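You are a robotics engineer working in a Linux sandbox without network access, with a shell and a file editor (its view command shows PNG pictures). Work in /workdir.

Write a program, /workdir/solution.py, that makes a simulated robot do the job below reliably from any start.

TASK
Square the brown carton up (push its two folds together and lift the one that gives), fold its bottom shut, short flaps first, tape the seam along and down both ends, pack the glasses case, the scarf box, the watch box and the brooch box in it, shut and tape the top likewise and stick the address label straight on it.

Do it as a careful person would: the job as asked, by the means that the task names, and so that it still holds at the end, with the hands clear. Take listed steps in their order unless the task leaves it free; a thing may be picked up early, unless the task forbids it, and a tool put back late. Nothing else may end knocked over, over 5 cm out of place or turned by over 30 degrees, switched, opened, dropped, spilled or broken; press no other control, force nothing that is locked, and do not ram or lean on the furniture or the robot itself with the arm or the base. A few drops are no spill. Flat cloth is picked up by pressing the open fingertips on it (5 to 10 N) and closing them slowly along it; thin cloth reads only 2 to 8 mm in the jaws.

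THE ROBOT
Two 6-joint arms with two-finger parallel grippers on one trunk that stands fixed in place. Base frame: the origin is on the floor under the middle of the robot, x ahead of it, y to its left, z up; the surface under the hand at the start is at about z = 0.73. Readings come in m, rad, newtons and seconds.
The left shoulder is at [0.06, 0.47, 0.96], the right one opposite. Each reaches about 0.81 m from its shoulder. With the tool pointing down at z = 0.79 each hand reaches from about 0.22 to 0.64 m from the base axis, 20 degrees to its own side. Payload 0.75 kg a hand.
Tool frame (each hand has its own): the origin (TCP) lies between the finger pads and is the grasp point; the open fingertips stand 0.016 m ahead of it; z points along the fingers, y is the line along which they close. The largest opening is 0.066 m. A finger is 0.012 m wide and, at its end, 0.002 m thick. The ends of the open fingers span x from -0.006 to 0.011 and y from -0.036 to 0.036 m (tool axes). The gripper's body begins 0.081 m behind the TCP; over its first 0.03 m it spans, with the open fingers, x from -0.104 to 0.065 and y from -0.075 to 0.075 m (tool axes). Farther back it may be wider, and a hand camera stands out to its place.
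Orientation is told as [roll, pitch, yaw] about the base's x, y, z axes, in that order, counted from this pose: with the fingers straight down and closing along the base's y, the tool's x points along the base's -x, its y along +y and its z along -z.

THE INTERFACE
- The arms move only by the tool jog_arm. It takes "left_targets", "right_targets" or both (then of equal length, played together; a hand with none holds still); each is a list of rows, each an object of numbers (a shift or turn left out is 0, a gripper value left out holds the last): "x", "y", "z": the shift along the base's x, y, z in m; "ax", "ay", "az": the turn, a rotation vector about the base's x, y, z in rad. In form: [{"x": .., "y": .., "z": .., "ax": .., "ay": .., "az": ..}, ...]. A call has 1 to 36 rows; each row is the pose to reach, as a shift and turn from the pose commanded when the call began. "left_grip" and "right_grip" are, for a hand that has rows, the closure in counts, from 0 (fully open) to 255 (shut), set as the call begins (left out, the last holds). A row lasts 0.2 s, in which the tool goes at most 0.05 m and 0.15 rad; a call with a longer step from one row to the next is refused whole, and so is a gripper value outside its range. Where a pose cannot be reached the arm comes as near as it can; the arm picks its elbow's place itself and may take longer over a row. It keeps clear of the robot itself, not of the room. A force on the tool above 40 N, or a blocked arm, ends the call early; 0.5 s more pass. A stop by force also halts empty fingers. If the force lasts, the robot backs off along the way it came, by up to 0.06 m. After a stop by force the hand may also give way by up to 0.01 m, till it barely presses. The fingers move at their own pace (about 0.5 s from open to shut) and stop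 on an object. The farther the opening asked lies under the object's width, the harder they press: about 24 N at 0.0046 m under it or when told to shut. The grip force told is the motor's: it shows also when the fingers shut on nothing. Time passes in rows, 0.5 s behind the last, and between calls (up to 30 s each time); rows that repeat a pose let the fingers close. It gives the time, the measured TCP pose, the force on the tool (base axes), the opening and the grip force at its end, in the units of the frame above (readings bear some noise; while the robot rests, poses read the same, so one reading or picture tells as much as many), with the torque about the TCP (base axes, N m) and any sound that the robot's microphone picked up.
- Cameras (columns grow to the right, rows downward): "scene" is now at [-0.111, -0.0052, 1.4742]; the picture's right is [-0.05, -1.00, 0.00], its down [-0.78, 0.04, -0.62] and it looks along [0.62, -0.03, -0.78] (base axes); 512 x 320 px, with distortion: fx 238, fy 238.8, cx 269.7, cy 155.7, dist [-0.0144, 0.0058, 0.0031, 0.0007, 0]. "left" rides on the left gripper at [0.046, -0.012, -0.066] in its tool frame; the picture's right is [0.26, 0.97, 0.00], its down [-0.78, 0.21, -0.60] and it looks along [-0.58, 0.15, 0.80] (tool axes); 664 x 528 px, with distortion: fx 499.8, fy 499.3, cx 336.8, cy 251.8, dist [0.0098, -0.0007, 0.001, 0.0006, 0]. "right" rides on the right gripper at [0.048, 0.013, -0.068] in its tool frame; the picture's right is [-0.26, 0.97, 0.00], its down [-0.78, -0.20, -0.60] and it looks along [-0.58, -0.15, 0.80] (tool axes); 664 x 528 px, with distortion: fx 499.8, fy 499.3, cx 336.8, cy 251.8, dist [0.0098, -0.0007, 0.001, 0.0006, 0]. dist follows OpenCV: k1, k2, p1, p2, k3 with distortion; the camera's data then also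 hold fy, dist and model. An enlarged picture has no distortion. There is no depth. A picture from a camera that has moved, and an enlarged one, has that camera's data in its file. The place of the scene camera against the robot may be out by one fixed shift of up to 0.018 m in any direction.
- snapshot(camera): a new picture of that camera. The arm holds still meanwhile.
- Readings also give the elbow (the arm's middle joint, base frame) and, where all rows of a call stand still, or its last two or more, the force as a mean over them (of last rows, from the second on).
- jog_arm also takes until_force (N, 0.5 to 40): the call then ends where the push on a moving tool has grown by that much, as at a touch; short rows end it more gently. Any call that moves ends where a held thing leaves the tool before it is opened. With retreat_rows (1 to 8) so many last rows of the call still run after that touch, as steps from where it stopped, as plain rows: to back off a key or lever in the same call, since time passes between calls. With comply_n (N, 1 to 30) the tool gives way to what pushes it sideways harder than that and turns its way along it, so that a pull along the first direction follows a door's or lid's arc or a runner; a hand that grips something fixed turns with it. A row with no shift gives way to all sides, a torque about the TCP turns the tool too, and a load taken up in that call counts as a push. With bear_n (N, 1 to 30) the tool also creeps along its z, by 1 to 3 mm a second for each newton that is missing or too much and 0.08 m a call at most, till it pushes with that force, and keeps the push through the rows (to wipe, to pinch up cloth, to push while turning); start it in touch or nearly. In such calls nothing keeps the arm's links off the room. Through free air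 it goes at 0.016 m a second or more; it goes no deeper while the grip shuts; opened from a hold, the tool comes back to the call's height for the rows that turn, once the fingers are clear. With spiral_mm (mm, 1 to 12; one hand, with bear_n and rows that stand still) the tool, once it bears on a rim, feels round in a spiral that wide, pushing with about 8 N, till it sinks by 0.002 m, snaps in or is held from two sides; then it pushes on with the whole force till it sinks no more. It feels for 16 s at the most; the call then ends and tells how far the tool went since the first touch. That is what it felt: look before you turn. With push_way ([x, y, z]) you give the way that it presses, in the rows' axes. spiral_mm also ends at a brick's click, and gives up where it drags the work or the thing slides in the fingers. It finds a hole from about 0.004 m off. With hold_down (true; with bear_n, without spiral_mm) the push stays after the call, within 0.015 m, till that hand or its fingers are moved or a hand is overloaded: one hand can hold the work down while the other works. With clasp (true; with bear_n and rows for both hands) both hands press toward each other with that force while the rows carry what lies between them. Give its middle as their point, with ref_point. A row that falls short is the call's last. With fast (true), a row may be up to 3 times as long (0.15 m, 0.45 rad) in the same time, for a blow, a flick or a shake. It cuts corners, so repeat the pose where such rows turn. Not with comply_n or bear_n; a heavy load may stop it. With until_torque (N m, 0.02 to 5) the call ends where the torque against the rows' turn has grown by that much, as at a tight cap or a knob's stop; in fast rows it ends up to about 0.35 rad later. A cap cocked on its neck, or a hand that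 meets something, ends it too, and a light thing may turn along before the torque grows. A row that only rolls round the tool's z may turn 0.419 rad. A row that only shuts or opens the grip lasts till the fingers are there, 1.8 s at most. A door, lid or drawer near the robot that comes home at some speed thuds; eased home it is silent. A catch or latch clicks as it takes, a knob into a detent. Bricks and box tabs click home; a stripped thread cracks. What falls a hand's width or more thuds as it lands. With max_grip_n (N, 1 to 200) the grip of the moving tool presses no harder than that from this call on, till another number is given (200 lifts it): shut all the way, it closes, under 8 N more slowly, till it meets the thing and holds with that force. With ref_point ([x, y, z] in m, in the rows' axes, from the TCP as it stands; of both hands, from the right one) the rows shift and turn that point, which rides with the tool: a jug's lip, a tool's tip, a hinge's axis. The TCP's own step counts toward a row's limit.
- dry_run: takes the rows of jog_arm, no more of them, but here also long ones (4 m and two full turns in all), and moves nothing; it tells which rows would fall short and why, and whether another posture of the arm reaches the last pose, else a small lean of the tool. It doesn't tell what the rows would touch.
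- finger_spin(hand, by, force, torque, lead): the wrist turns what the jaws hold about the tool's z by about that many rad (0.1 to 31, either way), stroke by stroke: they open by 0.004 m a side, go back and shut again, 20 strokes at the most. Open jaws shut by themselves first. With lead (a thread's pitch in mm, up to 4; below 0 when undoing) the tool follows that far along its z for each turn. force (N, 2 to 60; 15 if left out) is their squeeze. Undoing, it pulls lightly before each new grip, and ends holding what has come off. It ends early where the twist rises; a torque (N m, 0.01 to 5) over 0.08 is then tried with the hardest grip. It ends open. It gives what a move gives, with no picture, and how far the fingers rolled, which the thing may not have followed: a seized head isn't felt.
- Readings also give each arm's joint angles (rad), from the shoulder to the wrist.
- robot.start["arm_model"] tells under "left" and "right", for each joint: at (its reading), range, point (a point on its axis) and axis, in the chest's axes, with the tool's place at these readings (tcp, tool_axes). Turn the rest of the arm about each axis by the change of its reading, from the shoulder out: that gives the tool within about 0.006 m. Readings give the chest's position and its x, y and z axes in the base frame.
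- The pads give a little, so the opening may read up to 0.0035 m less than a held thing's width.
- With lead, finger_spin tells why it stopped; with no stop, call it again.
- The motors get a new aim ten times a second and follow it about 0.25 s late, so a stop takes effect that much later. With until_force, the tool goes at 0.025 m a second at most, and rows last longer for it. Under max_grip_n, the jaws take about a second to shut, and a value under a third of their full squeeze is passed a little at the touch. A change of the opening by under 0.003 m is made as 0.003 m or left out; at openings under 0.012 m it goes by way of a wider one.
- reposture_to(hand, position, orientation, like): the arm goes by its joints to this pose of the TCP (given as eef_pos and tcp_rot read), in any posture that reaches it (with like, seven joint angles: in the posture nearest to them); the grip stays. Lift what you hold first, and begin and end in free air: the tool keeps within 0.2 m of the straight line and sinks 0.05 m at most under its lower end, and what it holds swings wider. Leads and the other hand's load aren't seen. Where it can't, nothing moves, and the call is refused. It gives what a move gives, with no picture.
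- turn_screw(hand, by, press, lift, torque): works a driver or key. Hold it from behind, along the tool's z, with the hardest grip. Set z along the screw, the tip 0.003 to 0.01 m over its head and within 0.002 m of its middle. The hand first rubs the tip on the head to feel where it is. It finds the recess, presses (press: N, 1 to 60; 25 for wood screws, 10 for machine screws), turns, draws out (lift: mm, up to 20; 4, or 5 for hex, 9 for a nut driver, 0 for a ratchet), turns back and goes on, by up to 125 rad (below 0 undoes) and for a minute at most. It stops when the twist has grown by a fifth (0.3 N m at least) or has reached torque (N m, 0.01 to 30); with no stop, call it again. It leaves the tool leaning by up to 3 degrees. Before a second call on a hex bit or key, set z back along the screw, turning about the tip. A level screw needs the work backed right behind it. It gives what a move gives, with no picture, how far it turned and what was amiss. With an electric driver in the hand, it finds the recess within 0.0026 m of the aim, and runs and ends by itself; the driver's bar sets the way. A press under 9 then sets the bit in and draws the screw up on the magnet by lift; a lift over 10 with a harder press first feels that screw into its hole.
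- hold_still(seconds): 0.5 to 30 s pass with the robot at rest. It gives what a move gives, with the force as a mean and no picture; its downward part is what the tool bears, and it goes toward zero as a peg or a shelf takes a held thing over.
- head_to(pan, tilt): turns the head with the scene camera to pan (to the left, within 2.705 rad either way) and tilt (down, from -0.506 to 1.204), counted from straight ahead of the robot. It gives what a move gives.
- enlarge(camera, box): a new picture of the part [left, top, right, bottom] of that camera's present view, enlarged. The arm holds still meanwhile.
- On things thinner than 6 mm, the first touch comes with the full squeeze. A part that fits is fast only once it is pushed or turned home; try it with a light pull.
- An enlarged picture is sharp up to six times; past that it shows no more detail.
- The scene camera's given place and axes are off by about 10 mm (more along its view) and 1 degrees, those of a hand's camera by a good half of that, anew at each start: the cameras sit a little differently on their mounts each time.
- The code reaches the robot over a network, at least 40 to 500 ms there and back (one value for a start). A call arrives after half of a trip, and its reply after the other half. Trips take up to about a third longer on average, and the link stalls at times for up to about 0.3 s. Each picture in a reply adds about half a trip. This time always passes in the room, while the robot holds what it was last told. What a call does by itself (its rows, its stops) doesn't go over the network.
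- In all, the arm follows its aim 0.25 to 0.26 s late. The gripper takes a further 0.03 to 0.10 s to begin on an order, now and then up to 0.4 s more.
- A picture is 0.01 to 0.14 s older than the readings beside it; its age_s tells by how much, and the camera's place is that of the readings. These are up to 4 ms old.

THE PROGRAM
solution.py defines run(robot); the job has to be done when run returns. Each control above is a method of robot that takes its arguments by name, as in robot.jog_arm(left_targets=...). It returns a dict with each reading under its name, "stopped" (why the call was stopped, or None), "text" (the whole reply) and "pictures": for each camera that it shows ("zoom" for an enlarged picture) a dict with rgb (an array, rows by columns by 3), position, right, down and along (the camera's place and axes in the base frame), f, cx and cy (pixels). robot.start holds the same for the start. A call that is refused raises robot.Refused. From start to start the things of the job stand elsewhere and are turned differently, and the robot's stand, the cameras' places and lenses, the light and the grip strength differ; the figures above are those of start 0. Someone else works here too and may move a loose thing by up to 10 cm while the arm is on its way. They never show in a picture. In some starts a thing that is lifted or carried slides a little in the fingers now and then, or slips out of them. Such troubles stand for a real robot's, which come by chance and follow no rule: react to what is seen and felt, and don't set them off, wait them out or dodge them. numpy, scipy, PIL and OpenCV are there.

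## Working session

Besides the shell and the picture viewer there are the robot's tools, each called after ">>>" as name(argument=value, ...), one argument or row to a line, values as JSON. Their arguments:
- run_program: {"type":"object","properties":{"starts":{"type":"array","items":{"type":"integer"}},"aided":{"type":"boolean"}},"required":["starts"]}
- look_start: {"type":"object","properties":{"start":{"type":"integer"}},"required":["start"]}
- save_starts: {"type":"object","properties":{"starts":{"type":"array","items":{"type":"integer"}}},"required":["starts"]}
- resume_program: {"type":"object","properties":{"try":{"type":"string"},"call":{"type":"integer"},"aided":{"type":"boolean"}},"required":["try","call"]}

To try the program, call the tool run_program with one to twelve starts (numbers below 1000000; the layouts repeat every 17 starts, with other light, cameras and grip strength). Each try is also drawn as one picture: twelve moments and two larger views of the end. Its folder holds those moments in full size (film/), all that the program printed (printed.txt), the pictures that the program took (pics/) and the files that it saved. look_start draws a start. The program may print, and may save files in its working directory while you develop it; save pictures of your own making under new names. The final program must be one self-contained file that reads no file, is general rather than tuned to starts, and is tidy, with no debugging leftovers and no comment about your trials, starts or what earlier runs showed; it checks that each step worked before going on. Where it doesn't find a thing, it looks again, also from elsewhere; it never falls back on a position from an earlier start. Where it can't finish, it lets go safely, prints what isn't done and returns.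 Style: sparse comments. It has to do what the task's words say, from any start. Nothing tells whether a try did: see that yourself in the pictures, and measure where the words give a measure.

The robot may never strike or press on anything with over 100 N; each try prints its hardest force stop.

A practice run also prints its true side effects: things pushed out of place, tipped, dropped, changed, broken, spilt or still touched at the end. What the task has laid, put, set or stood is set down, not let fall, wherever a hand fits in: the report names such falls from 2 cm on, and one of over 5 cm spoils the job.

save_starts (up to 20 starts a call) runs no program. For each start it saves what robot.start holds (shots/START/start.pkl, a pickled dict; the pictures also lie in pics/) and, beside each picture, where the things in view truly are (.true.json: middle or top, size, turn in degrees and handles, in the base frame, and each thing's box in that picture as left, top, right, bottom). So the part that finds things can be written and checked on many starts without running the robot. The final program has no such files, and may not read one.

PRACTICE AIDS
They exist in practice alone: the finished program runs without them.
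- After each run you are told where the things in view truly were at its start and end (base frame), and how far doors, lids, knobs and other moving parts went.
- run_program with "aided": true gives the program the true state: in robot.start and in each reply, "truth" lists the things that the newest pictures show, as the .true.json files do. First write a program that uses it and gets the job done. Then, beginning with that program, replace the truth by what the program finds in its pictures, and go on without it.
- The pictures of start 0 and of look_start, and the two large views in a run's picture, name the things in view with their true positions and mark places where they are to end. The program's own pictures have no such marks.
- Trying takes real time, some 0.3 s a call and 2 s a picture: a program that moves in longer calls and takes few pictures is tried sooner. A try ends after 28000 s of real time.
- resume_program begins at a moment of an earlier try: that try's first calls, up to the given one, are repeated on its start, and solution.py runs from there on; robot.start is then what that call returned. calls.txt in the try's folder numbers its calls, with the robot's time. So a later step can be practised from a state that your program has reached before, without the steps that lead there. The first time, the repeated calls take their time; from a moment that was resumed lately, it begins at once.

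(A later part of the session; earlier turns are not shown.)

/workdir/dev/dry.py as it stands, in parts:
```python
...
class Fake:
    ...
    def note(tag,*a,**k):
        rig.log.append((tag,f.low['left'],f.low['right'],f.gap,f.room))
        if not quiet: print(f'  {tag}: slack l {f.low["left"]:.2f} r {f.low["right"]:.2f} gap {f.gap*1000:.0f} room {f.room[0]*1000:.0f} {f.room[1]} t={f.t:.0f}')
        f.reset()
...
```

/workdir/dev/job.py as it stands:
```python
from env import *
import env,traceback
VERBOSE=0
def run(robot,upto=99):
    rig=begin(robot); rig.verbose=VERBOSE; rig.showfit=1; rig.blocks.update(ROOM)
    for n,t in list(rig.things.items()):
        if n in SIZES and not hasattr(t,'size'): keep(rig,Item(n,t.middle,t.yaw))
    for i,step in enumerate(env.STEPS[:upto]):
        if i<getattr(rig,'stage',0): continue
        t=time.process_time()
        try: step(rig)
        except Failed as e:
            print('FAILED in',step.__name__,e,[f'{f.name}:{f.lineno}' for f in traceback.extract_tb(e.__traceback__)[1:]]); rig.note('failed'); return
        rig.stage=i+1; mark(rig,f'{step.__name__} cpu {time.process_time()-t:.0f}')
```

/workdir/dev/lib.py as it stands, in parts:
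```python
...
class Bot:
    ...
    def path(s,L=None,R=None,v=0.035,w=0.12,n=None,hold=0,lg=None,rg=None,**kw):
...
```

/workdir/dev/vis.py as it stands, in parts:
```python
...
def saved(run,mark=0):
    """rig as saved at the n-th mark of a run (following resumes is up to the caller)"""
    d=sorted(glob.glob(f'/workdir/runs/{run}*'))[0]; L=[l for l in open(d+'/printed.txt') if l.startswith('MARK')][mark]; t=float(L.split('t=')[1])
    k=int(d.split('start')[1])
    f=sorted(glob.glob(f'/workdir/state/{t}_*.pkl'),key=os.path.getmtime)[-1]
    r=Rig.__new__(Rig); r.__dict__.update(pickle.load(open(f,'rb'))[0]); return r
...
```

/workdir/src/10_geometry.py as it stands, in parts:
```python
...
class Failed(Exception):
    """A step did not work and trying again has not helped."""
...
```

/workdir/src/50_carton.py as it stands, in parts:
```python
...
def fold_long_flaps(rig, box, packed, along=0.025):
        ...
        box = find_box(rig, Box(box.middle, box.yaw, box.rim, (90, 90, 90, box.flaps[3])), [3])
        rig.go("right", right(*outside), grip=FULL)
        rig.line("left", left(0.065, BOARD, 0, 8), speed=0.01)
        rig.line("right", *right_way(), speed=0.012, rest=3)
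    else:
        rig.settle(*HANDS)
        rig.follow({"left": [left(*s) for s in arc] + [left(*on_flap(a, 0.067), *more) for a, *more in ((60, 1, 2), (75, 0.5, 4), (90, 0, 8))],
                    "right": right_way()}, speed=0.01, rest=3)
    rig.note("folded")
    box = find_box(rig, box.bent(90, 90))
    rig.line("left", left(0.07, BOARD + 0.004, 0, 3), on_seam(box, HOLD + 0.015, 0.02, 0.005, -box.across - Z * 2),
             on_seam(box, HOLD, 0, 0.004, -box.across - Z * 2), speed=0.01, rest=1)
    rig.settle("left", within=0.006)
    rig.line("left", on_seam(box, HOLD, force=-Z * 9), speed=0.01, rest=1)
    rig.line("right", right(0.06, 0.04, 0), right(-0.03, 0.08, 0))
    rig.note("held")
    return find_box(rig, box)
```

>>> resume_program(
  try="086_start1",
  call=244,
  aided=true,
)

```text
start 1: the program ran to its end; ended at 1037 s after 250 calls; force stops 0; side effects: carton back top is still touched; carton front top is still touched; picture: runs/089_start1/film.png
truly, at the start (base frame, m): brown carton middle [0.437, -0.145, 0.732], turned -90.0 degrees; glasses case middle [0.403, 0.105, 0.748], turned -89.0 degrees; brown carton inside top [0.392, -0.145, 0.818], turned -90.0 degrees; scarf box middle [0.487, 0.105, 0.745], turned -92.0 degrees; watch box middle [0.303, 0.233, 0.75], turned -132.0 degrees; brooch box middle [0.282, 0.145, 0.744], turned -100.0 degrees; address label middle [0.6, 0.115, 0.805], turned -90.0 degrees; brown carton back bottom flap middle [0.343, -0.315, 0.742], turned to 0.0 degrees (shut 90.0, open 0.0); brown carton back wall middle [0.437, -0.315, 0.742], turned to 178.0 degrees (shut 90.0, open 0.0); brown carton front bottom flap middle [0.343, -0.145, 0.732], turned to 0.0 degrees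 (shut 90.0, open 0.0); brown carton left bottom flap middle [0.347, -0.11, 0.739], turned to 0.0 degrees (shut 90.0, open 0.0); brown carton left wall middle [0.437, -0.11, 0.739], turned to 2.0 degrees (shut 90.0, open 0.0); brown carton back top flap middle [0.531, -0.315, 0.742], turned to 0.0 degrees (shut 90.0, open 0.0); brown carton front top flap middle [0.531, -0.145, 0.732], turned to 0.0 degrees (shut 90.0, open 0.0); brown carton left top flap middle [0.527, -0.11, 0.739], turned to 0.0 degrees (shut 90.0, open 0.0); red tape gun middle [0.451, -0.566, 0.759], turned 10.0 degrees
truly, at the end (base frame, m): brown carton middle [0.373, -0.253, 0.782], turned 160.0 degrees; scarf box middle [0.352, -0.191, 0.752], turned -21.0 degrees; address label middle [0.6, 0.115, 0.805], turned -90.0 degrees; brown carton right top flap middle [0.332, -0.147, 0.829], turned to 90.0 degrees (shut 90.0, open 0.0); brown carton back top flap middle [0.425, -0.134, 0.833], turned to 90.3 degrees (shut 90.0, open 0.0); brown carton front top flap middle [0.388, -0.213, 0.833], turned to 90.3 degrees (shut 90.0, open 0.0); brown carton right wall middle [0.292, -0.131, 0.782], turned to 92.1 degrees (shut 90.0, open 0.0); brown carton back wall middle [0.44, -0.093, 0.782], turned to 87.9 degrees (shut 90.0, open 0.0); brown carton left top flap middle [0.481, -0.199, 0.829], turned to 90.0 degrees (shut 90.0, open 0.0); brown carton left bottom flap middle [0.481, -0.199, 0.735], turned to 89.7 degrees (shut 90.0, open 0.0); brown carton left wall middle [0.521, -0.216, 0.782], turned to 92.1 degrees (shut 90.0, open 0.0); red tape gun middle [0.463, -0.554, 0.759], turned 10.0 degrees; label feeder middle [0.626, 0.115, 0.767], turned -90.0 degrees
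truly, parts that move: brown carton back bottom flap turns from 90 (shut) to 0 (open) degrees: 0 at the start, 0 to 90.2 on the way, 90 at the end; brown carton back wall turns from 90 (shut) to 0 (open) degrees: 178 at the start, 87.9 to 178 on the way, 87.9 at the end; brown carton front bottom flap turns from 90 (shut) to 0 (open) degrees: 0 at the start, 0 to 90.1 on the way, 90 at the end; brown carton left bottom flap turns from 90 (shut) to 0 (open) degrees: 0 at the start, 0 to 89.9 on the way, 89.7 at the end; brown carton left wall turns from 90 (shut) to 0 (open) degrees: 2 at the start, 2 to 92.1 on the way, 92.1 at the end; brown carton back top flap turns from 90 (shut) to 0 (open) degrees: 0 at the start, -48 to 90.3 on the way, 90.3 at the end; brown carton front top flap turns from 90 (shut) to 0 (open) degrees: 0 at the start, -49.7 to 90.3 on the way, 90.3 at the end; brown carton left top flap turns from 90 (shut) to 0 (open) degrees: 0 at the start, 0 to 126.2 on the way, 90 at the end
 0.0
   hover [-0.6 -0.3] 0.1 [1.   0.27]
touch [407] l p=[0.319 0.061 0.756] e=[-1 0 0] er=[ 0 -0 -0] F=[ 0 -1 1] w=0.066
lifted [410] l p=[0.318 0.062 0.822] e=[-2 1 -4] er=[ 1 0 -0] F=[ 1 -0 -4] w=0.0511
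      scarf [0.32, 0.061, 0.813] 180.0 tilt 0
pack scarf box [ 0. 10.]
   hover [-2.6  1.6] -0.2 [1.   0.29]
touch [427] r p=[0.319 0.062 0.756] e=[ 1 -1 -0] er=[ 0 -0 0] F=[0 1 1] w=0.0658
lifted [430] r p=[0.318 0.06 0.822] e=[ 0 -2 -4] er=[-0 0 0] F=[ 0 1 -3] w=0.051
      scarf [0.321, 0.057, 0.815] -179.0 tilt 0
   fit [ 0.41  -0.206] -5 [  0. -43.   0. -51.] [0.975 0.75 ]
in [438] r p=[ 0.367 -0.236 0.771] e=[ 1 -1 -1] er=[-0 -0 -0] F=[1 1 1] w=0.051
      glass [0.375, -0.168, 0.755] 178.0 tilt 0 scarf [0.365, -0.24, 0.764] -4.0 tilt 12
out: c=[ 0.412 -0.211  0.782] long=[ 1.   -0.08 -0.  ] up=[0. 0. 1.] wall 92 B ? 90 90 90 T 0 0 -50 -48
[441] r p=[ 0.384 -0.212 0.976] e=[-1 -0 -2] er=[-0 1 0] F=[-0 0 -3] w=0.061
MARK pack cpu 9 call 442 t=926.7
   fit [ 0.41  -0.206] -5 [  0. -43.   0. -51.] [0.977 0.737]
swung: c=[ 0.4   -0.17   0.784] long=[ 0.94 -0.35 -0.02] up=[ 0.01 -0.01  1.  ] wall 92 B 90 ? 90 90 T 0 -1 -50 -48
   fit [ 0.4   -0.167] -21 [  0. -43.   0. -51.] [0.985 0.598]
MARK swing cpu 1 call 454 t=947.0
   fit [ 0.398 -0.166] -21 [  0. -43.   0. -51.] [0.975 0.731]
bent: c=[ 0.398 -0.174  0.782] long=[ 0.94 -0.34  0.  ] up=[-0. -0.  1.] wall 92 B 90 ? 90 90 T 126 130 -50 -48
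   fit [ 0.393 -0.169] -20 [ 77. -43.  74. -51.] [0.987 0.68 ]
shorts [ 77. -43.  74. -51.]: c=[ 0.397 -0.173  0.782] long=[ 0.94 -0.35  0.  ] up=[-0. -0.  1.] wall 92 B 90 ? 90 90 T 76 78 -50 -48
MARK top_shorts cpu 1 call 465 t=978.8
   fit [ 0.394 -0.168] -20 [ 78. -43.  78. -51.] [0.987 0.777]
wedged: c=[ 0.397 -0.173  0.782] long=[ 0.94 -0.35  0.  ] up=[-0. -0.  1.] wall 92 B 90 ? 90 90 T 100 106 -50 -48
left half: c=[ 0.4   -0.176  0.782] long=[ 0.93 -0.36  0.  ] up=[-0. -0.  1.] wall 92 B 90 ? 90 90 T 89 93 -50 37
left flat: c=[ 0.4   -0.176  0.782] long=[ 0.93 -0.36  0.  ] up=[-0. -0.  1.] wall 92 B 90 ? 90 90 T 90 90 -50 90
   fit [ 0.396 -0.173] -21 [ 90.  90.  90. -49.] [0.991 0.66 ]
folded: c=[ 0.407 -0.173  0.782] long=[ 0.93 -0.36  0.  ] up=[-0. -0.  1.] wall 92 B 90 ? 90 90 T 90 90 90 90
   fit [ 0.403 -0.171] -21 [90. 90. 90. 90.] [0.986 0.598]
held: c=[ 0.407 -0.173  0.782] long=[ 0.93 -0.36  0.  ] up=[-0. -0.  1.] wall 92 B 90 ? 90 90 T 90 90 90 90
   fit [ 0.401 -0.17 ] -20 [90. 90. 90. 90.] [0.996 0.621]
MARK top_longs cpu 2 call 494 t=1037.1
```

```bash
cd /workdir; grep -v "^out\|^\[" runs/089_start1/printed.txt | head -48 | cut -c1-130
cat > dev/step.py <<'E'
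import job
def run(robot):
    job.VERBOSE=0; job.run(robot,16)
E
```

```text
resumed, mismatch 0.3
relay brooch box left [90. -5.] [0.321 0.06  0.73 ] 22.5
   hover [-2.2 -1. ] -0.0 [1.  0.5]
touch [251] l p=[0.28 0.149 0.752] e=[-1 1 -2] er=[ 0 0 -0] F=[-2 3 2] w=0.066
lifted [254] l p=[0.282 0.147 0.82 ] e=[ 0 -1 -4] er=[ 1 -0 0] F=[ 1 0 -4] w=0.049
      brooc [0.283, 0.145, 0.812] -100.0 tilt 0
pack brooch box [90. 10.]
   hover [-2.6  1.7] -0.4 [1.   0.76]
touch [267] r p=[0.317 0.062 0.751] e=[-1 -2 -3] er=[-0 0 -0] F=[-2 -5 3] w=0.0658
lifted [270] r p=[0.316 0.062 0.82 ] e=[-2 -1 -3] er=[-0 0 0] F=[ 1 -0 -3] w=0.049
      brooc [0.319, 0.06, 0.815] -67.0 tilt 0
   fit [ 0.41  -0.206] -4 [  0. -43.   0. -51.] [0.978 0.754]
in [277] r p=[ 0.488 -0.182 0.772] e=[ 1 -2 -1] er=[-0 0 -0] F=[ 1 -0 2] w=0.049
      brooc [0.493, -0.184, 0.767] -94.0 tilt 16
relay glasses case left [0. 0.] [0.321 0.06  0.73 ] 0.0
   hover [ 0.2 -0.6] 0.3 [1.   0.32]
touch [289] l p=[0.402 0.106 0.759] e=[ 0 1 -3] er=[-0 0 -0] F=[ 0 -1 2] w=0.0659
lifted [292] l p=[0.401 0.107 0.826] e=[-1 2 -6] er=[-0 1 0] F=[ 1 1 -4] w=0.0498
      glass [0.403, 0.106, 0.816] -89.0 tilt 0
pack glasses case [0. 0.]
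   hover [-3.8  1.3] -0.0 [1.   0.31]
touch [310] r p=[0.319 0.057 0.761] e=[-1 0 -1] er=[-0 0 -0] F=[-0 0 2] w=0.0659
lifted [313] r p=[0.319 0.057 0.828] e=[-1 -0 -4] er=[-0 0 -0] F=[ 2 2 -3] w=0.0497
      glass [0.325, 0.054, 0.821] 3.0 tilt 0
   fit [ 0.41  -0.206] -5 [  0. -43.   0. -51.] [0.977 0.762]
in [327] r p=[ 0.379 -0.17  0.781] e=[2 2 3] er=[ 0 -0 0] F=[ 0 -1 2] w=0.0497
      glass [0.374, -0.172, 0.774] 176.0 tilt 12
relay watch box left [0. 0.] [0.321 0.06  0.73 ] 0.0
   hover [-2.2 -0.5] 0.0 [1.   0.45]
touch [337] l p=[0.303 0.234 0.766] e=[ 1 -0 0] er=[ 0 -0 -0] F=[ 2 -0 2] w=0.0658
lifted [340] l p=[0.3  0.235 0.834] e=[-2 0 -2] er=[ 0 0 -0] F=[ 0 0 -6] w=0.0538
      watch [0.301, 0.233, 0.82] -133.0 tilt 0
pack watch box [ 0. 10.]
   hover [-1.6  1.7] 1.5 [1.   0.61]
touch [356] r p=[0.317 0.064 0.768] e=[-2 1 2] er=[ 0 -0 -0] F=[-2 -4 1] w=0.0658
lifted [359] r p=[0.317 0.065 0.839] e=[-2 2 3] er=[0 0 0] F=[ 2 4 -3] w=0.0538
      watch [0.32, 0.062, 0.822] -180.0 tilt 0
   fit [ 0.41  -0.206] -5 [  0. -43.   0. -51.] [0.979 0.77 ]
in [366] r p=[ 0.471 -0.244 0.785] e=[-2 -2 -2] er=[-0 0 -0] F=[-1 -1 1] w=0.0538
      watch [0.478, -0.25, 0.77] 178.0 tilt 16 brooc [0.494, -0.182, 0.751] -94.0 tilt 0
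drag scarf box left [-2.898 -0.776]
   hover [-1.  -0.3] 0.3 [1.   0.57]
dragged [381] l p=[0.461 0.102 0.776] e=[7 4 7] er=[-1 -1 0] F=[ 7 -4 2] w=0.0569
relay scarf box left [0. 0.] [0.321 0.06  0.73 ] 0.0
   hover [-0.6  0.9] 0.3 [1.   0.36]
touch [390] l p=[0.454 0.098 0.756] e=[-1 -1 0] er=[ 0 -0 -0] F=[ 1 -1 2] w=0.0659
lifted [393] l p=[0.453 0.1  0.825] e=[-2 1 -1] er=[ 0 -0 0] F=[ 1 0 -4] w=0.051
      scarf [0.455, 0.099, 0.815] -91.0 tilt 0
```

>>> resume_program(
  try="089_start1",
  call=494,
  aided=true,
)

```text
start 1: the program ran to its end; ended at 1315 s after 140 calls; force stops 0; side effects: none; picture: runs/090_start1/film.png
truly, at the start (base frame, m): brown carton middle [0.437, -0.145, 0.732], turned -90.0 degrees; glasses case middle [0.403, 0.105, 0.748], turned -89.0 degrees; brown carton inside top [0.392, -0.145, 0.818], turned -90.0 degrees; scarf box middle [0.487, 0.105, 0.745], turned -92.0 degrees; watch box middle [0.303, 0.233, 0.75], turned -132.0 degrees; brooch box middle [0.282, 0.145, 0.744], turned -100.0 degrees; address label middle [0.6, 0.115, 0.805], turned -90.0 degrees; brown carton back bottom flap middle [0.343, -0.315, 0.742], turned to 0.0 degrees (shut 90.0, open 0.0); brown carton back wall middle [0.437, -0.315, 0.742], turned to 178.0 degrees (shut 90.0, open 0.0); brown carton front bottom flap middle [0.343, -0.145, 0.732], turned to 0.0 degrees (shut 90.0, open 0.0); brown carton left bottom flap middle [0.347, -0.11, 0.739], turned to 0.0 degrees (shut 90.0, open 0.0); brown carton left wall middle [0.437, -0.11, 0.739], turned to 2.0 degrees (shut 90.0, open 0.0); brown carton back top flap middle [0.531, -0.315, 0.742], turned to 0.0 degrees (shut 90.0, open 0.0); brown carton front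 top flap middle [0.531, -0.145, 0.732], turned to 0.0 degrees (shut 90.0, open 0.0); brown carton left top flap middle [0.527, -0.11, 0.739], turned to 0.0 degrees (shut 90.0, open 0.0); red tape gun middle [0.451, -0.566, 0.759], turned 10.0 degrees
truly, at the end (base frame, m): brown carton middle [0.373, -0.251, 0.782], turned 160.0 degrees; address label middle [0.417, -0.131, 0.835], turned -108.0 degrees; battery pack middle [0.342, 0.49, 0.753], turned -86.0 degrees; purple turntable middle [0.332, 0.655, 0.739], turned -90.0 degrees; red tape gun middle [0.464, -0.563, 0.759], turned 8.0 degrees; side rail middle [0.517, 0.512, 0.747], turned -90.0 degrees; side rail middle [0.517, 0.462, 0.747], turned -90.0 degrees; light bar middle [0.517, 0.411, 0.752], turned 0.0 degrees; bar rest middle [0.517, 0.4, 0.736], turned -90.0 degrees; light bar middle [0.517, 0.359, 0.752], turned 0.0 degrees; orange t-shirt middle [0.54, -0.809, 0.76], its own corners (two of the hem, then the upper outer ends) [[0.554, -0.843, 0.737], [0.557, -0.816, 0.731], [0.625, -0.751, 0.731], [0.439, -0.837, 0.731]], the middle of its top edge [0.522, -0.765, 0.732], 21% lying open; phone bridge middle [0.517, 0.295, 0.747], turned -90.0 degrees
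truly, parts that move: brown carton back bottom flap turns from 90 (shut) to 0 (open) degrees: 0 at the start, 0 to 90.2 on the way, 90 at the end; brown carton back wall turns from 90 (shut) to 0 (open) degrees: 178 at the start, 87.9 to 178 on the way, 88 at the end; brown carton front bottom flap turns from 90 (shut) to 0 (open) degrees: 0 at the start, 0 to 90.1 on the way, 90 at the end; brown carton left bottom flap turns from 90 (shut) to 0 (open) degrees: 0 at the start, 0 to 89.9 on the way, 89.7 at the end; brown carton left wall turns from 90 (shut) to 0 (open) degrees: 2 at the start, 2 to 92.1 on the way, 92 at the end; brown carton back top flap turns from 90 (shut) to 0 (open) degrees: 0 at the start, -48 to 90.3 on the way, 90.3 at the end; brown carton front top flap turns from 90 (shut) to 0 (open) degrees: 0 at the start, -49.7 to 90.3 on the way, 90.1 at the end; brown carton left top flap turns from 90 (shut) to 0 (open) degrees: 0 at the start, 0 to 126.2 on the way, 90 at the end
resumed, mismatch 0.2
MARK gun cpu 1 call 507 t=1062.7
   hold [-5.5 -3.3] 14.5 match 0.93 0.55
   [518]>> heard: rip
   on n [122  -2 -32] TRUE [137  -0 -35] twist 3.7 droop -0.2 tilt 88 hand 90
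   [520]>> heard: rip
   up n [122  -2 -10] TRUE [139   0 -12] twist 4.1 droop -0.2 tilt 88 hand 89
   lead -0.0021162041549577237
   [522]>> heard: rip, rip
   give 2.3
   give 2.0
   hold [-0.  -0.5] 0.1 match 0.92 0.51
    n [78 -7 17] TRUE [91 -3 15] twist 2.6 droop 0.6 tilt 91 hand 92
   [532]>> heard: rip
   give 2.0
   hold [-0.  -0.3] 0.1 match 0.91 0.45
    n [35 -7 17] TRUE [49 -3 16] twist 2.7 droop 0.7 tilt 91 hand 93
   [543]>> heard: rip, rip
   give 2.2
   hold [-0.  -0.3] 0.0 match 0.92 0.45
    n [-29  -4  17] TRUE [-14  -3  15] twist 2.7 droop 0.2 tilt 92 hand 93
   [550]>> heard: rip, rip
   give 2.4
   hold [ 0.  -0.2] -0.0 match 0.91 0.42
    n [-81  -5  18] TRUE [-67  -4  15] twist 2.7 droop 0.3 tilt 92 hand 93
   [557]>> heard: rip
   edge n [-144  -10   11] TRUE [-131   -8    8] twist 2.2 droop 0.9 tilt 91 hand 93
   hold [-0.  -0.7] 0.1 match 0.76 0.26
    n [-160   -3    7] TRUE [-141    2    4] twist 2.9 droop 1.5 tilt 89 hand 91
   before n [-150   -2  -19] TRUE [-143   -2  -21] twist -1.5 droop 0.7 tilt 90 hand 90
   [568]>> heard: rip
   on n [-136    4   -5] TRUE [-136   -9  -14] twist -4.2 droop -3.1 tilt 94 hand 91
   [570]>> heard: rip
   down n [-137    2  -31] TRUE [-136  -12  -41] twist -3.9 droop -3.5 tilt 94 hand 91
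   [572]>> heard: snap
   cells [1.  1.  1.  1.  1.  1.  1.  1.  1.  1.  0.8]
taped: c=[0. 0. 0.] long=[1. 0. 0.] up=[0. 0. 1.] wall ? B ? ? ? ? T ? ? ? ?
MARK tape cpu 4 call 587 t=1219.4
   fit [ 0.403 -0.17 ] -20 [90. 90. 90. 90.] [0.99  0.852]
skew -10.0
shut tip [0.558 0.113 0.814] w 0.0001 ([0.603, 0.115, 0.813], -88.0, 0, [0.805, 0.822])
up tip [0.543 0.114 0.904] w 0.0 ([0.578, 0.116, 0.875], -88.0, 41, [0.84, 0.911])
   fit [ 0.404 -0.17 ] -20 [90. 90. 90. 90.] [0.986 0.549]
MARK label hangs call 611 t=1257.2
hangs tip [ 0.401 -0.13   0.913] w 0.0 ([0.435, -0.14, 0.884], -109.0, 42, [0.849, 0.92])
pressed tip [ 0.376 -0.118  0.845] w 0.0 ([0.419, -0.132, 0.843], -108.0, 0, [0.834, 0.852])
done tip [0.317 0.5   1.003] w 0.0082 ([0.417, -0.131, 0.835], -108.0, 0, [0.834, 0.835])
   fit [ 0.402 -0.168] -20 [90. 90. 90. 90.] [0.969 0.849]
label 0.9878406 [-1.086  1.791  0.   ] 1.328787890034107
MARK label cpu 3 call 634 t=1315.1
```

View /workdir/runs/090_start1/film.png

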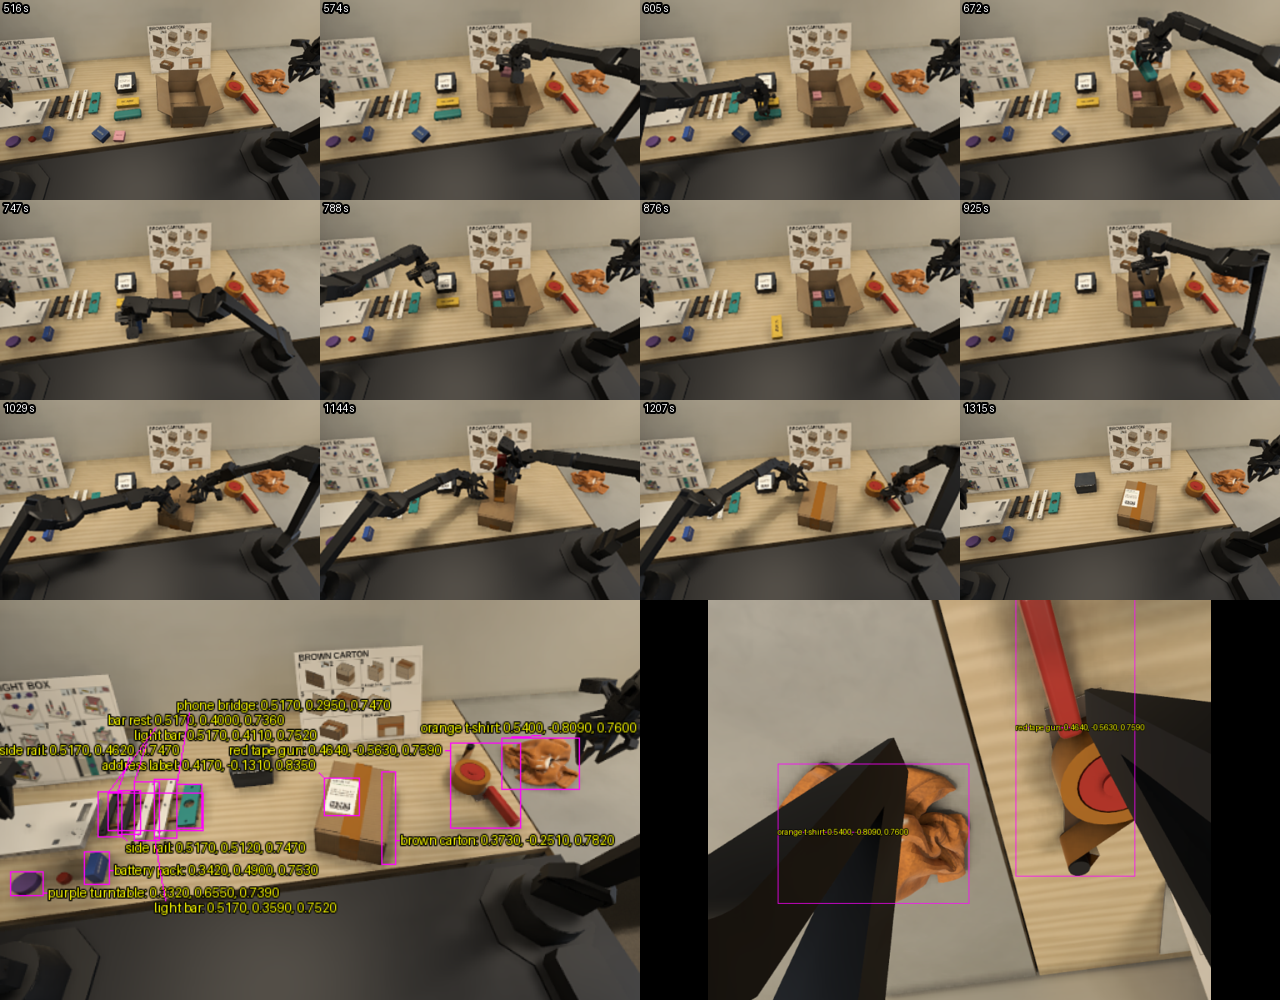

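```bash
cd /workdir
python - <<'E'
p='/workdir/src/50_carton.py'; s=open(p).read()
s=s.replace('''    rig.note("folded")
''','''    rig.note("folded")
    if max(rig.tip(h)[2] for h in HANDS) > box.rim + 0.02:
        raise Failed("the long flaps do not go down")
''')
open(p,'w').write(s)
E
cat > solution.py <<'E'
import sys,contextlib,traceback
sys.path.insert(0,'/workdir/dev')
def run(robot):
    with open('log.txt','w',buffering=1) as f, contextlib.redirect_stdout(f):
        try:
            import step
            step.run(robot)
        except Exception: print('CRASH',traceback.format_exc()[-900:])
    L=open('log.txt').read().splitlines()
    print(*[l[:250] for l in ([l for l in L if l.startswith('MARK')][-1:]+[l for l in L if l.startswith(('FAILED','CRASH','label '))])],sep='\n')
E
cp solution.py dev/stub.py; sed -i "s#open(d+'/printed.txt')#open((glob.glob(d+'/**/log.txt',recursive=True)+[d+'/printed.txt'])[0])#" dev/vis.py
```

```text
(no output)
```

>>> run_program(
  starts=[0,2,3,4,5,6,8,9,10,11,12,13],
  aided=true,
)

```text
start 0: the program ran to its end; ended at 428 s after 240 calls; force stops 0; side effects: none; picture: runs/091_start0/film.png
truly, at the start (base frame, m): brown carton middle [0.343, -0.168, 0.732], turned -78.0 degrees; glasses case middle [0.329, 0.08, 0.748], turned -64.0 degrees; brown carton inside top [0.299, -0.177, 0.818], turned -78.0 degrees; scarf box middle [0.525, -0.018, 0.745], turned -105.0 degrees; watch box middle [0.261, 0.271, 0.75], turned 139.0 degrees; brooch box middle [0.442, 0.182, 0.744], turned 65.0 degrees; address label middle [0.556, 0.183, 0.805], turned -104.0 degrees; brown carton back top flap middle [0.47, -0.315, 0.742], turned to 0.0 degrees (shut 90.0, open 0.0); brown carton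 back wall middle [0.378, -0.334, 0.742], turned to 178.0 degrees (shut 90.0, open 0.0); brown carton front top flap middle [0.435, -0.148, 0.732], turned to 0.0 degrees (shut 90.0, open 0.0); brown carton left top flap middle [0.424, -0.115, 0.739], turned to 0.0 degrees (shut 90.0, open 0.0); brown carton left wall middle [0.336, -0.134, 0.739], turned to 2.0 degrees (shut 90.0, open 0.0); brown carton back bottom flap middle [0.286, -0.353, 0.742], turned to 0.0 degrees (shut 90.0, open 0.0); red tape gun middle [0.486, -0.506, 0.759], turned 17.0 degrees; brown carton front bottom flap middle [0.251, -0.187, 0.732], turned to 0.0 degrees (shut 90.0, open 0.0); brown carton left bottom flap middle [0.248, -0.152, 0.739], turned to 0.0 degrees (shut 90.0, open 0.0)
truly, at the end (base frame, m): brown carton middle [0.388, -0.247, 0.866], turned -18.0 degrees; glasses case middle [0.329, 0.08, 0.748], turned -64.0 degrees; brown carton inside top [0.416, -0.164, 0.911], turned -18.0 degrees; scarf box middle [0.527, -0.018, 0.745], turned -104.0 degrees; watch box middle [0.261, 0.271, 0.75], turned 139.0 degrees; brooch box middle [0.442, 0.182, 0.744], turned 65.0 degrees; address label middle [0.556, 0.183, 0.805], turned -104.0 degrees; brown carton back bottom flap middle [0.433, -0.124, 0.917], turned to 90.3 degrees (shut 90.0, open 0.0); brown carton back wall middle [0.446, -0.083, 0.866], turned to 91.3 degrees (shut 90.0, open 0.0); brown carton front bottom flap middle [0.402, -0.206, 0.917], turned to 90.2 degrees (shut 90.0, open 0.0); brown carton left bottom flap middle [0.342, -0.141, 0.913], turned to 90.0 degrees (shut 90.0, open 0.0); brown carton back top flap middle [0.446, -0.083, 0.773], turned to -0.2 degrees (shut 90.0, open 0.0); brown carton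 left wall middle [0.302, -0.126, 0.866], turned to 88.7 degrees (shut 90.0, open 0.0); brown carton left top flap middle [0.302, -0.126, 0.777], turned to 0.0 degrees (shut 90.0, open 0.0); brown carton front top flap middle [0.388, -0.246, 0.773], turned to 1.2 degrees (shut 90.0, open 0.0); label feeder middle [0.581, 0.176, 0.767], turned -104.0 degrees
truly, parts that move: brown carton back top flap turns from 90 (shut) to 0 (open) degrees: 0 at the start, -2.1 to 0.9 on the way, -0.2 at the end; brown carton back wall turns from 90 (shut) to 0 (open) degrees: 178 at the start, 45 to 178 on the way, 91.3 at the end; brown carton front top flap turns from 90 (shut) to 0 (open) degrees: 0 at the start, 0 to 4 on the way, 1.2 at the end; brown carton left top flap turns from 90 (shut) to 0 (open) degrees: 0 at the start, 0 to 0 on the way, 0 at the end; brown carton left wall turns from 90 (shut) to 0 (open) degrees: 2 at the start, 2 to 135 on the way, 88.7 at the end; brown carton back bottom flap turns from 90 (shut) to 0 (open) degrees: 0 at the start, -1.5 to 90.3 on the way, 90.3 at the end; brown carton front bottom flap turns from 90 (shut) to 0 (open) degrees: 0 at the start, -1.4 to 90.3 on the way, 90.2 at the end; brown carton left bottom flap turns from 90 (shut) to 0 (open) degrees: 0 at the start, 0 to 144.8 on the way, 90 at the end
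MARK gun cpu 0 call 147 t=284.7
FAILED in tape stopped in row 35 (right hand): the held thing left the tool; the commanded pose is now the measured one ['tape:27', 'tape_seam:257', 'go:236', 'travel:229', 'follow:137']

start 2: the program ran to its end; ended at 348 s after 166 calls; force stops 0; side effects: carton back bottom is still touched; picture: runs/091_start2/film.png
truly, at the start (base frame, m): brown carton middle [0.438, -0.085, 0.732], turned -83.0 degrees; glasses case middle [0.472, 0.186, 0.748], turned -87.0 degrees; brown carton inside top [0.393, -0.09, 0.818], turned -83.0 degrees; scarf box middle [0.594, 0.141, 0.745], turned 84.0 degrees; watch box middle [0.358, 0.124, 0.75], turned -149.0 degrees; brooch box middle [0.435, 0.317, 0.744], turned -166.0 degrees; address label middle [0.686, 0.183, 0.805], turned -101.0 degrees; brown carton left bottom flap middle [0.344, -0.061, 0.739], turned to 0.0 degrees (shut 90.0, open 0.0); brown carton front bottom flap middle [0.344, -0.096, 0.732], turned to 0.0 degrees (shut 90.0, open 0.0); brown carton left wall middle [0.434, -0.05, 0.739], turned to 2.0 degrees (shut 90.0, open 0.0); brown carton back bottom flap middle [0.365, -0.265, 0.742], turned to 0.0 degrees (shut 90.0, open 0.0); brown carton left top flap middle [0.523, -0.039, 0.739], turned to 0.0 degrees (shut 90.0, open 0.0); brown carton back wall middle [0.458, -0.254, 0.742], turned to 178.0 degrees (shut 90.0, open 0.0); brown carton front top flap middle [0.531, -0.074, 0.732], turned to 0.0 degrees (shut 90.0, open 0.0); phone bridge middle [0.567, 0.345, 0.747], turned -90.0 degrees
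truly, at the end (base frame, m): brown carton middle [0.372, -0.205, 0.866], turned -17.0 degrees; glasses case middle [0.472, 0.186, 0.748], turned -87.0 degrees; brown carton inside top [0.397, -0.122, 0.911], turned -17.0 degrees; scarf box middle [0.594, 0.141, 0.745], turned 84.0 degrees; watch box middle [0.358, 0.124, 0.75], turned -149.0 degrees; brooch box middle [0.435, 0.317, 0.744], turned -166.0 degrees; address label middle [0.686, 0.183, 0.805], turned -101.0 degrees; brown carton back bottom flap middle [0.404, -0.078, 0.917], turned to 90.3 degrees (shut 90.0, open 0.0); brown carton left bottom flap middle [0.319, -0.096, 0.913], turned to 90.3 degrees (shut 90.0, open 0.0); brown carton right bottom flap middle [0.469, -0.145, 0.913], turned to 90.3 degrees (shut 90.0, open 0.0); brown carton front bottom flap middle [0.373, -0.199, 0.96], turned to 8.2 degrees (shut 90.0, open 0.0); brown carton back wall middle [0.416, -0.037, 0.866], turned to 87.9 degrees (shut 90.0, open 0.0); brown carton left wall middle [0.277, -0.085, 0.866], turned to 92.1 degrees (shut 90.0, open 0.0); brown carton right wall middle [0.51, -0.156, 0.866], turned to 92.1 degrees (shut 90.0, open 0.0); brown carton back top flap middle [0.416, -0.038, 0.773], turned to 2.5 degrees (shut 90.0, open 0.0); brown carton front top flap middle [0.373, -0.201, 0.773], turned to 4.5 degrees (shut 90.0, open 0.0)
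truly, parts that move: brown carton left bottom flap turns from 90 (shut) to 0 (open) degrees: 0 at the start, 0 to 146.5 on the way, 90.3 at the end; brown carton front bottom flap turns from 90 (shut) to 0 (open) degrees: 0 at the start, -1.4 to 8.2 on the way, 8.2 at the end; brown carton left wall turns from 90 (shut) to 0 (open) degrees: 2 at the start, 2 to 135 on the way, 92.1 at the end; brown carton back bottom flap turns from 90 (shut) to 0 (open) degrees: 0 at the start, -1.4 to 90.3 on the way, 90.3 at the end; brown carton left top flap turns from 90 (shut) to 0 (open) degrees: 0 at the start, -0.1 to 0 on the way, -0.1 at the end; brown carton back wall turns from 90 (shut) to 0 (open) degrees: 178 at the start, 45 to 178 on the way, 87.9 at the end; brown carton front top flap turns from 90 (shut) to 0 (open) degrees: 0 at the start, -0.1 to 4.5 on the way, 4.5 at the end; brown carton back top flap turns from 90 (shut) to 0 (open) degrees: 0 at the start, -0.3 to 4 on the way, 2.5 at the end
MARK longs cpu 1 call 135 t=277.0
FAILED in gun the tape gun cannot be taken ['gun:23', 'fetch_gun:89']

start 3: the program ran to its end; ended at 937 s after 507 calls; force stops 0; side effects: none; picture: runs/091_start3/film.png
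truly, at the start (base frame, m): brown carton middle [0.487, -0.145, 0.732], turned -90.0 degrees; glasses case middle [0.453, 0.105, 0.748], turned -89.0 degrees; brown carton inside top [0.442, -0.145, 0.818], turned -90.0 degrees; scarf box middle [0.537, 0.105, 0.745], turned -92.0 degrees; watch box middle [0.367, 0.055, 0.75], turned -88.0 degrees; brooch box middle [0.39, 0.233, 0.744], turned 113.0 degrees; address label middle [0.65, 0.115, 0.805], turned -90.0 degrees; brown carton front bottom flap middle [0.393, -0.145, 0.732], turned to 0.0 degrees (shut 90.0, open 0.0); brown carton back bottom flap middle [0.393, -0.315, 0.742], turned to 0.0 degrees (shut 90.0, open 0.0); brown carton left bottom flap middle [0.397, -0.11, 0.739], turned to 0.0 degrees (shut 90.0, open 0.0); brown carton back wall middle [0.487, -0.315, 0.742], turned to 178.0 degrees (shut 90.0, open 0.0); brown carton left wall middle [0.487, -0.11, 0.739], turned to 2.0 degrees (shut 90.0, open 0.0); phone bridge middle [0.567, 0.295, 0.747], turned -90.0 degrees; light bar middle [0.567, 0.359, 0.752], turned 0.0 degrees; brown carton front top flap middle [0.581, -0.145, 0.732], turned to 0.0 degrees (shut 90.0, open 0.0); brown carton left top flap middle [0.577, -0.11, 0.739], turned to 0.0 degrees (shut 90.0, open 0.0)
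truly, at the end (base frame, m): brown carton middle [0.413, -0.295, 0.782], turned 178.0 degrees; glasses case middle [0.451, 0.108, 0.748], turned -90.0 degrees; scarf box middle [0.537, 0.105, 0.745], turned -92.0 degrees; watch box middle [0.374, 0.06, 0.75], turned -179.0 degrees; brooch box middle [0.39, 0.233, 0.744], turned 113.0 degrees; address label middle [0.65, 0.115, 0.805], turned -90.0 degrees; brown carton back top flap middle [0.424, -0.09, 0.863], turned to -46.6 degrees (shut 90.0, open 0.0); brown carton back wall middle [0.423, -0.121, 0.782], turned to 89.4 degrees (shut 90.0, open 0.0); brown carton back bottom flap middle [0.421, -0.165, 0.732], turned to 90.2 degrees (shut 90.0, open 0.0); battery pack middle [0.392, 0.49, 0.753], turned -86.0 degrees; brown carton right wall middle [0.296, -0.203, 0.782], turned to 90.6 degrees (shut 90.0, open 0.0); brown carton right top flap middle [0.296, -0.203, 0.872], turned to 0.0 degrees (shut 90.0, open 0.0); brown carton right bottom flap middle [0.339, -0.205, 0.736], turned to 90.0 degrees (shut 90.0, open 0.0); phone bridge middle [0.567, 0.295, 0.747], turned -90.0 degrees; label feeder middle [0.676, 0.115, 0.767], turned -90.0 degrees; brown carton left bottom flap middle [0.496, -0.211, 0.736], turned to 90.0 degrees (shut 90.0, open 0.0)
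truly, parts that move: brown carton front bottom flap turns from 90 (shut) to 0 (open) degrees: 0 at the start, -1.4 to 90.3 on the way, 90.1 at the end; brown carton back bottom flap turns from 90 (shut) to 0 (open) degrees: 0 at the start, -1.4 to 90.3 on the way, 90.2 at the end; brown carton left bottom flap turns from 90 (shut) to 0 (open) degrees: 0 at the start, 0 to 147.9 on the way, 90 at the end; brown carton back wall turns from 90 (shut) to 0 (open) degrees: 178 at the start, 45 to 178 on the way, 89.4 at the end; brown carton left wall turns from 90 (shut) to 0 (open) degrees: 2 at the start, 2 to 135 on the way, 90.6 at the end; brown carton front top flap turns from 90 (shut) to 0 (open) degrees: 0 at the start, -84.4 to 7.1 on the way, -49.2 at the end; brown carton left top flap turns from 90 (shut) to 0 (open) degrees: 0 at the start, 0 to 0 on the way, 0 at the end; brown carton right bottom flap turns from 90 (shut) to 0 (open) degrees: -0 at the start, -0 to 148.2 on the way, 90 at the end
MARK splay cpu 1 call 269 t=535.4
FAILED in pack the items cannot all be taken ['pack:242']

start 4: the program ran to its end; ended at 256 s after 142 calls; force stops 0; side effects: carton back bottom is still touched; carton front bottom is still touched; tape gun is still touched; picture: runs/091_start4/film.png
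truly, at the start (base frame, m): brown carton middle [0.379, -0.094, 0.732], turned -95.0 degrees; glasses case middle [0.4, 0.134, 0.748], turned -91.0 degrees; brown carton inside top [0.335, -0.09, 0.818], turned -95.0 degrees; scarf box middle [0.497, 0.223, 0.745], turned 97.0 degrees; watch box middle [0.313, 0.092, 0.75], turned -47.0 degrees; brooch box middle [0.367, 0.29, 0.744], turned 105.0 degrees; address label middle [0.609, 0.095, 0.805], turned -60.0 degrees; brown carton front bottom flap middle [0.286, -0.085, 0.732], turned to 0.0 degrees (shut 90.0, open 0.0); brown carton left bottom flap middle [0.293, -0.051, 0.739], turned to 0.0 degrees (shut 90.0, open 0.0); brown carton left wall middle [0.382, -0.059, 0.739], turned to 2.0 degrees (shut 90.0, open 0.0); brown carton back bottom flap middle [0.269, -0.255, 0.742], turned to 0.0 degrees (shut 90.0, open 0.0); brown carton back wall middle [0.363, -0.264, 0.742], turned to 178.0 degrees (shut 90.0, open 0.0); phone bridge middle [0.517, 0.345, 0.747], turned -90.0 degrees; brown carton front top flap middle [0.472, -0.103, 0.732], turned to 0.0 degrees (shut 90.0, open 0.0); brown carton left top flap middle [0.472, -0.068, 0.739], turned to 0.0 degrees (shut 90.0, open 0.0); brown carton back top flap middle [0.456, -0.272, 0.742], turned to 0.0 degrees (shut 90.0, open 0.0)
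truly, at the end (base frame, m): brown carton middle [0.381, -0.259, 0.866], turned -23.0 degrees; glasses case middle [0.4, 0.134, 0.748], turned -91.0 degrees; brown carton inside top [0.414, -0.179, 0.911], turned -23.0 degrees; scarf box middle [0.497, 0.223, 0.745], turned 97.0 degrees; watch box middle [0.313, 0.092, 0.75], turned -47.0 degrees; brooch box middle [0.367, 0.29, 0.744], turned 105.0 degrees; address label middle [0.609, 0.095, 0.805], turned -60.0 degrees; brown carton left bottom flap middle [0.343, -0.15, 0.913], turned to 90.0 degrees (shut 90.0, open 0.0); red tape gun middle [0.544, -0.468, 0.759], turned 11.0 degrees; brown carton back bottom flap middle [0.435, -0.14, 0.917], turned to 89.5 degrees (shut 90.0, open 0.0); brown carton front bottom flap middle [0.397, -0.219, 0.917], turned to 89.9 degrees (shut 90.0, open 0.0); brown carton left wall middle [0.304, -0.132, 0.866], turned to 88.5 degrees (shut 90.0, open 0.0); brown carton back wall middle [0.452, -0.1, 0.866], turned to 91.5 degrees (shut 90.0, open 0.0); brown carton right bottom flap middle [0.489, -0.209, 0.913], turned to 90.2 degrees (shut 90.0, open 0.0); brown carton left top flap middle [0.304, -0.132, 0.776], turned to 0.0 degrees (shut 90.0, open 0.0); brown carton back top flap middle [0.453, -0.099, 0.773], turned to -2.2 degrees (shut 90.0, open 0.0)
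truly, parts that move: brown carton front bottom flap turns from 90 (shut) to 0 (open) degrees: 0 at the start, -1.3 to 90.4 on the way, 89.9 at the end; brown carton left bottom flap turns from 90 (shut) to 0 (open) degrees: 0 at the start, 0 to 148 on the way, 90 at the end; brown carton left wall turns from 90 (shut) to 0 (open) degrees: 2 at the start, 2 to 135 on the way, 88.5 at the end; brown carton back bottom flap turns from 90 (shut) to 0 (open) degrees: 0 at the start, -1.3 to 90.3 on the way, 89.5 at the end; brown carton back wall turns from 90 (shut) to 0 (open) degrees: 178 at the start, 45 to 178 on the way, 91.5 at the end; brown carton front top flap turns from 90 (shut) to 0 (open) degrees: 0 at the start, 0 to 4.4 on the way, 4.4 at the end; brown carton left top flap turns from 90 (shut) to 0 (open) degrees: 0 at the start, 0 to 0 on the way, 0 at the end; brown carton back top flap turns from 90 (shut) to 0 (open) degrees: 0 at the start, -2.4 to 0.8 on the way, -2.2 at the end
MARK longs cpu 1 call 134 t=245.1
FAILED in gun stopped in row 5 (right hand): the held thing left the tool; the commanded pose is now the measured one ['gun:23', 'fetch_gun:80', 'grip:153', 'line:147', 'follow:137']

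start 5: the program ran to its end; ended at 232 s after 130 calls; force stops 0; side effects: carton front bottom is still touched; carton back bottom is still touched; picture: runs/091_start5/film.png
truly, at the start (base frame, m): brown carton middle [0.487, -0.145, 0.732], turned -90.0 degrees; glasses case middle [0.453, 0.105, 0.748], turned -89.0 degrees; brown carton inside top [0.442, -0.145, 0.818], turned -90.0 degrees; scarf box middle [0.537, 0.105, 0.745], turned -92.0 degrees; watch box middle [0.367, 0.055, 0.75], turned -88.0 degrees; brooch box middle [0.369, 0.221, 0.744], turned -39.0 degrees; address label middle [0.65, 0.115, 0.805], turned -90.0 degrees; brown carton front bottom flap middle [0.393, -0.145, 0.732], turned to 0.0 degrees (shut 90.0, open 0.0); brown carton left bottom flap middle [0.397, -0.11, 0.739], turned to 0.0 degrees (shut 90.0, open 0.0); brown carton left wall middle [0.487, -0.11, 0.739], turned to 2.0 degrees (shut 90.0, open 0.0); brown carton back bottom flap middle [0.393, -0.315, 0.742], turned to 0.0 degrees (shut 90.0, open 0.0); brown carton back wall middle [0.487, -0.315, 0.742], turned to 178.0 degrees (shut 90.0, open 0.0); brown carton left top flap middle [0.577, -0.11, 0.739], turned to 0.0 degrees (shut 90.0, open 0.0); brown carton front top flap middle [0.581, -0.145, 0.732], turned to 0.0 degrees (shut 90.0, open 0.0); brown carton back top flap middle [0.581, -0.315, 0.742], turned to 0.0 degrees (shut 90.0, open 0.0); phone bridge middle [0.567, 0.295, 0.747], turned -90.0 degrees
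truly, at the end (base frame, m): brown carton middle [0.375, -0.288, 0.866], turned -22.0 degrees; glasses case middle [0.453, 0.105, 0.748], turned -89.0 degrees; brown carton inside top [0.408, -0.208, 0.911], turned -22.0 degrees; scarf box middle [0.537, 0.105, 0.745], turned -92.0 degrees; watch box middle [0.367, 0.055, 0.75], turned -88.0 degrees; brooch box middle [0.369, 0.221, 0.744], turned -39.0 degrees; address label middle [0.65, 0.115, 0.805], turned -90.0 degrees; brown carton front bottom flap middle [0.391, -0.249, 0.917], turned to 90.3 degrees (shut 90.0, open 0.0); brown carton back bottom flap middle [0.444, -0.136, 0.96], turned to 7.9 degrees (shut 90.0, open 0.0); brown carton right bottom flap middle [0.484, -0.237, 0.913], turned to 90.1 degrees (shut 90.0, open 0.0); brown carton back wall middle [0.446, -0.13, 0.867], turned to 92.2 degrees (shut 90.0, open 0.0); brown carton left bottom flap middle [0.337, -0.181, 0.913], turned to 90.1 degrees (shut 90.0, open 0.0); brown carton right wall middle [0.524, -0.255, 0.866], turned to 87.8 degrees (shut 90.0, open 0.0); brown carton left wall middle [0.298, -0.163, 0.866], turned to 87.8 degrees (shut 90.0, open 0.0); brown carton back top flap middle [0.447, -0.128, 0.773], turned to -1.5 degrees (shut 90.0, open 0.0); brown carton front top flap middle [0.377, -0.283, 0.773], turned to 7.0 degrees (shut 90.0, open 0.0)
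truly, parts that move: brown carton front bottom flap turns from 90 (shut) to 0 (open) degrees: 0 at the start, -1.2 to 90.3 on the way, 90.3 at the end; brown carton left bottom flap turns from 90 (shut) to 0 (open) degrees: 0 at the start, 0 to 148.4 on the way, 90.1 at the end; brown carton left wall turns from 90 (shut) to 0 (open) degrees: 2 at the start, 2 to 135 on the way, 87.8 at the end; brown carton back bottom flap turns from 90 (shut) to 0 (open) degrees: 0 at the start, -1.4 to 8 on the way, 7.9 at the end; brown carton back wall turns from 90 (shut) to 0 (open) degrees: 178 at the start, 45 to 178 on the way, 92.2 at the end; brown carton left top flap turns from 90 (shut) to 0 (open) degrees: 0 at the start, 0 to 0 on the way, 0 at the end; brown carton front top flap turns from 90 (shut) to 0 (open) degrees: 0 at the start, 0 to 7 on the way, 7 at the end; brown carton back top flap turns from 90 (shut) to 0 (open) degrees: 0 at the start, -3.6 to 0.6 on the way, -1.5 at the end
MARK bottom_shorts cpu 2 call 121 t=212.3
FAILED in longs stopped in row 12 (left hand): the arm was blocked (hand on something outside); the commanded pose is now the measured one ['longs:18', 'fold_long_flaps:402', 'line:147', 'follow:137']

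start 6: the program ran to its end; ended at 743 s after 354 calls; force stops 0; side effects: none; picture: runs/091_start6/film.png
truly, at the start (base frame, m): brown carton middle [0.487, -0.145, 0.732], turned -90.0 degrees; glasses case middle [0.453, 0.105, 0.748], turned -89.0 degrees; brown carton inside top [0.442, -0.145, 0.818], turned -90.0 degrees; scarf box middle [0.554, 0.086, 0.745], turned -89.0 degrees; watch box middle [0.367, 0.055, 0.75], turned -88.0 degrees; brooch box middle [0.336, 0.226, 0.744], turned 38.0 degrees; address label middle [0.65, 0.115, 0.805], turned -90.0 degrees; brown carton left bottom flap middle [0.397, -0.11, 0.739], turned to 0.0 degrees (shut 90.0, open 0.0); brown carton front bottom flap middle [0.393, -0.145, 0.732], turned to 0.0 degrees (shut 90.0, open 0.0); brown carton left wall middle [0.487, -0.11, 0.739], turned to 2.0 degrees (shut 90.0, open 0.0); brown carton back bottom flap middle [0.393, -0.315, 0.742], turned to 0.0 degrees (shut 90.0, open 0.0); brown carton back wall middle [0.487, -0.315, 0.742], turned to 178.0 degrees (shut 90.0, open 0.0); brown carton left top flap middle [0.577, -0.11, 0.739], turned to 0.0 degrees (shut 90.0, open 0.0); brown carton front top flap middle [0.581, -0.145, 0.732], turned to 0.0 degrees (shut 90.0, open 0.0); phone bridge middle [0.567, 0.295, 0.747], turned -90.0 degrees; brown carton back top flap middle [0.581, -0.315, 0.742], turned to 0.0 degrees (shut 90.0, open 0.0)
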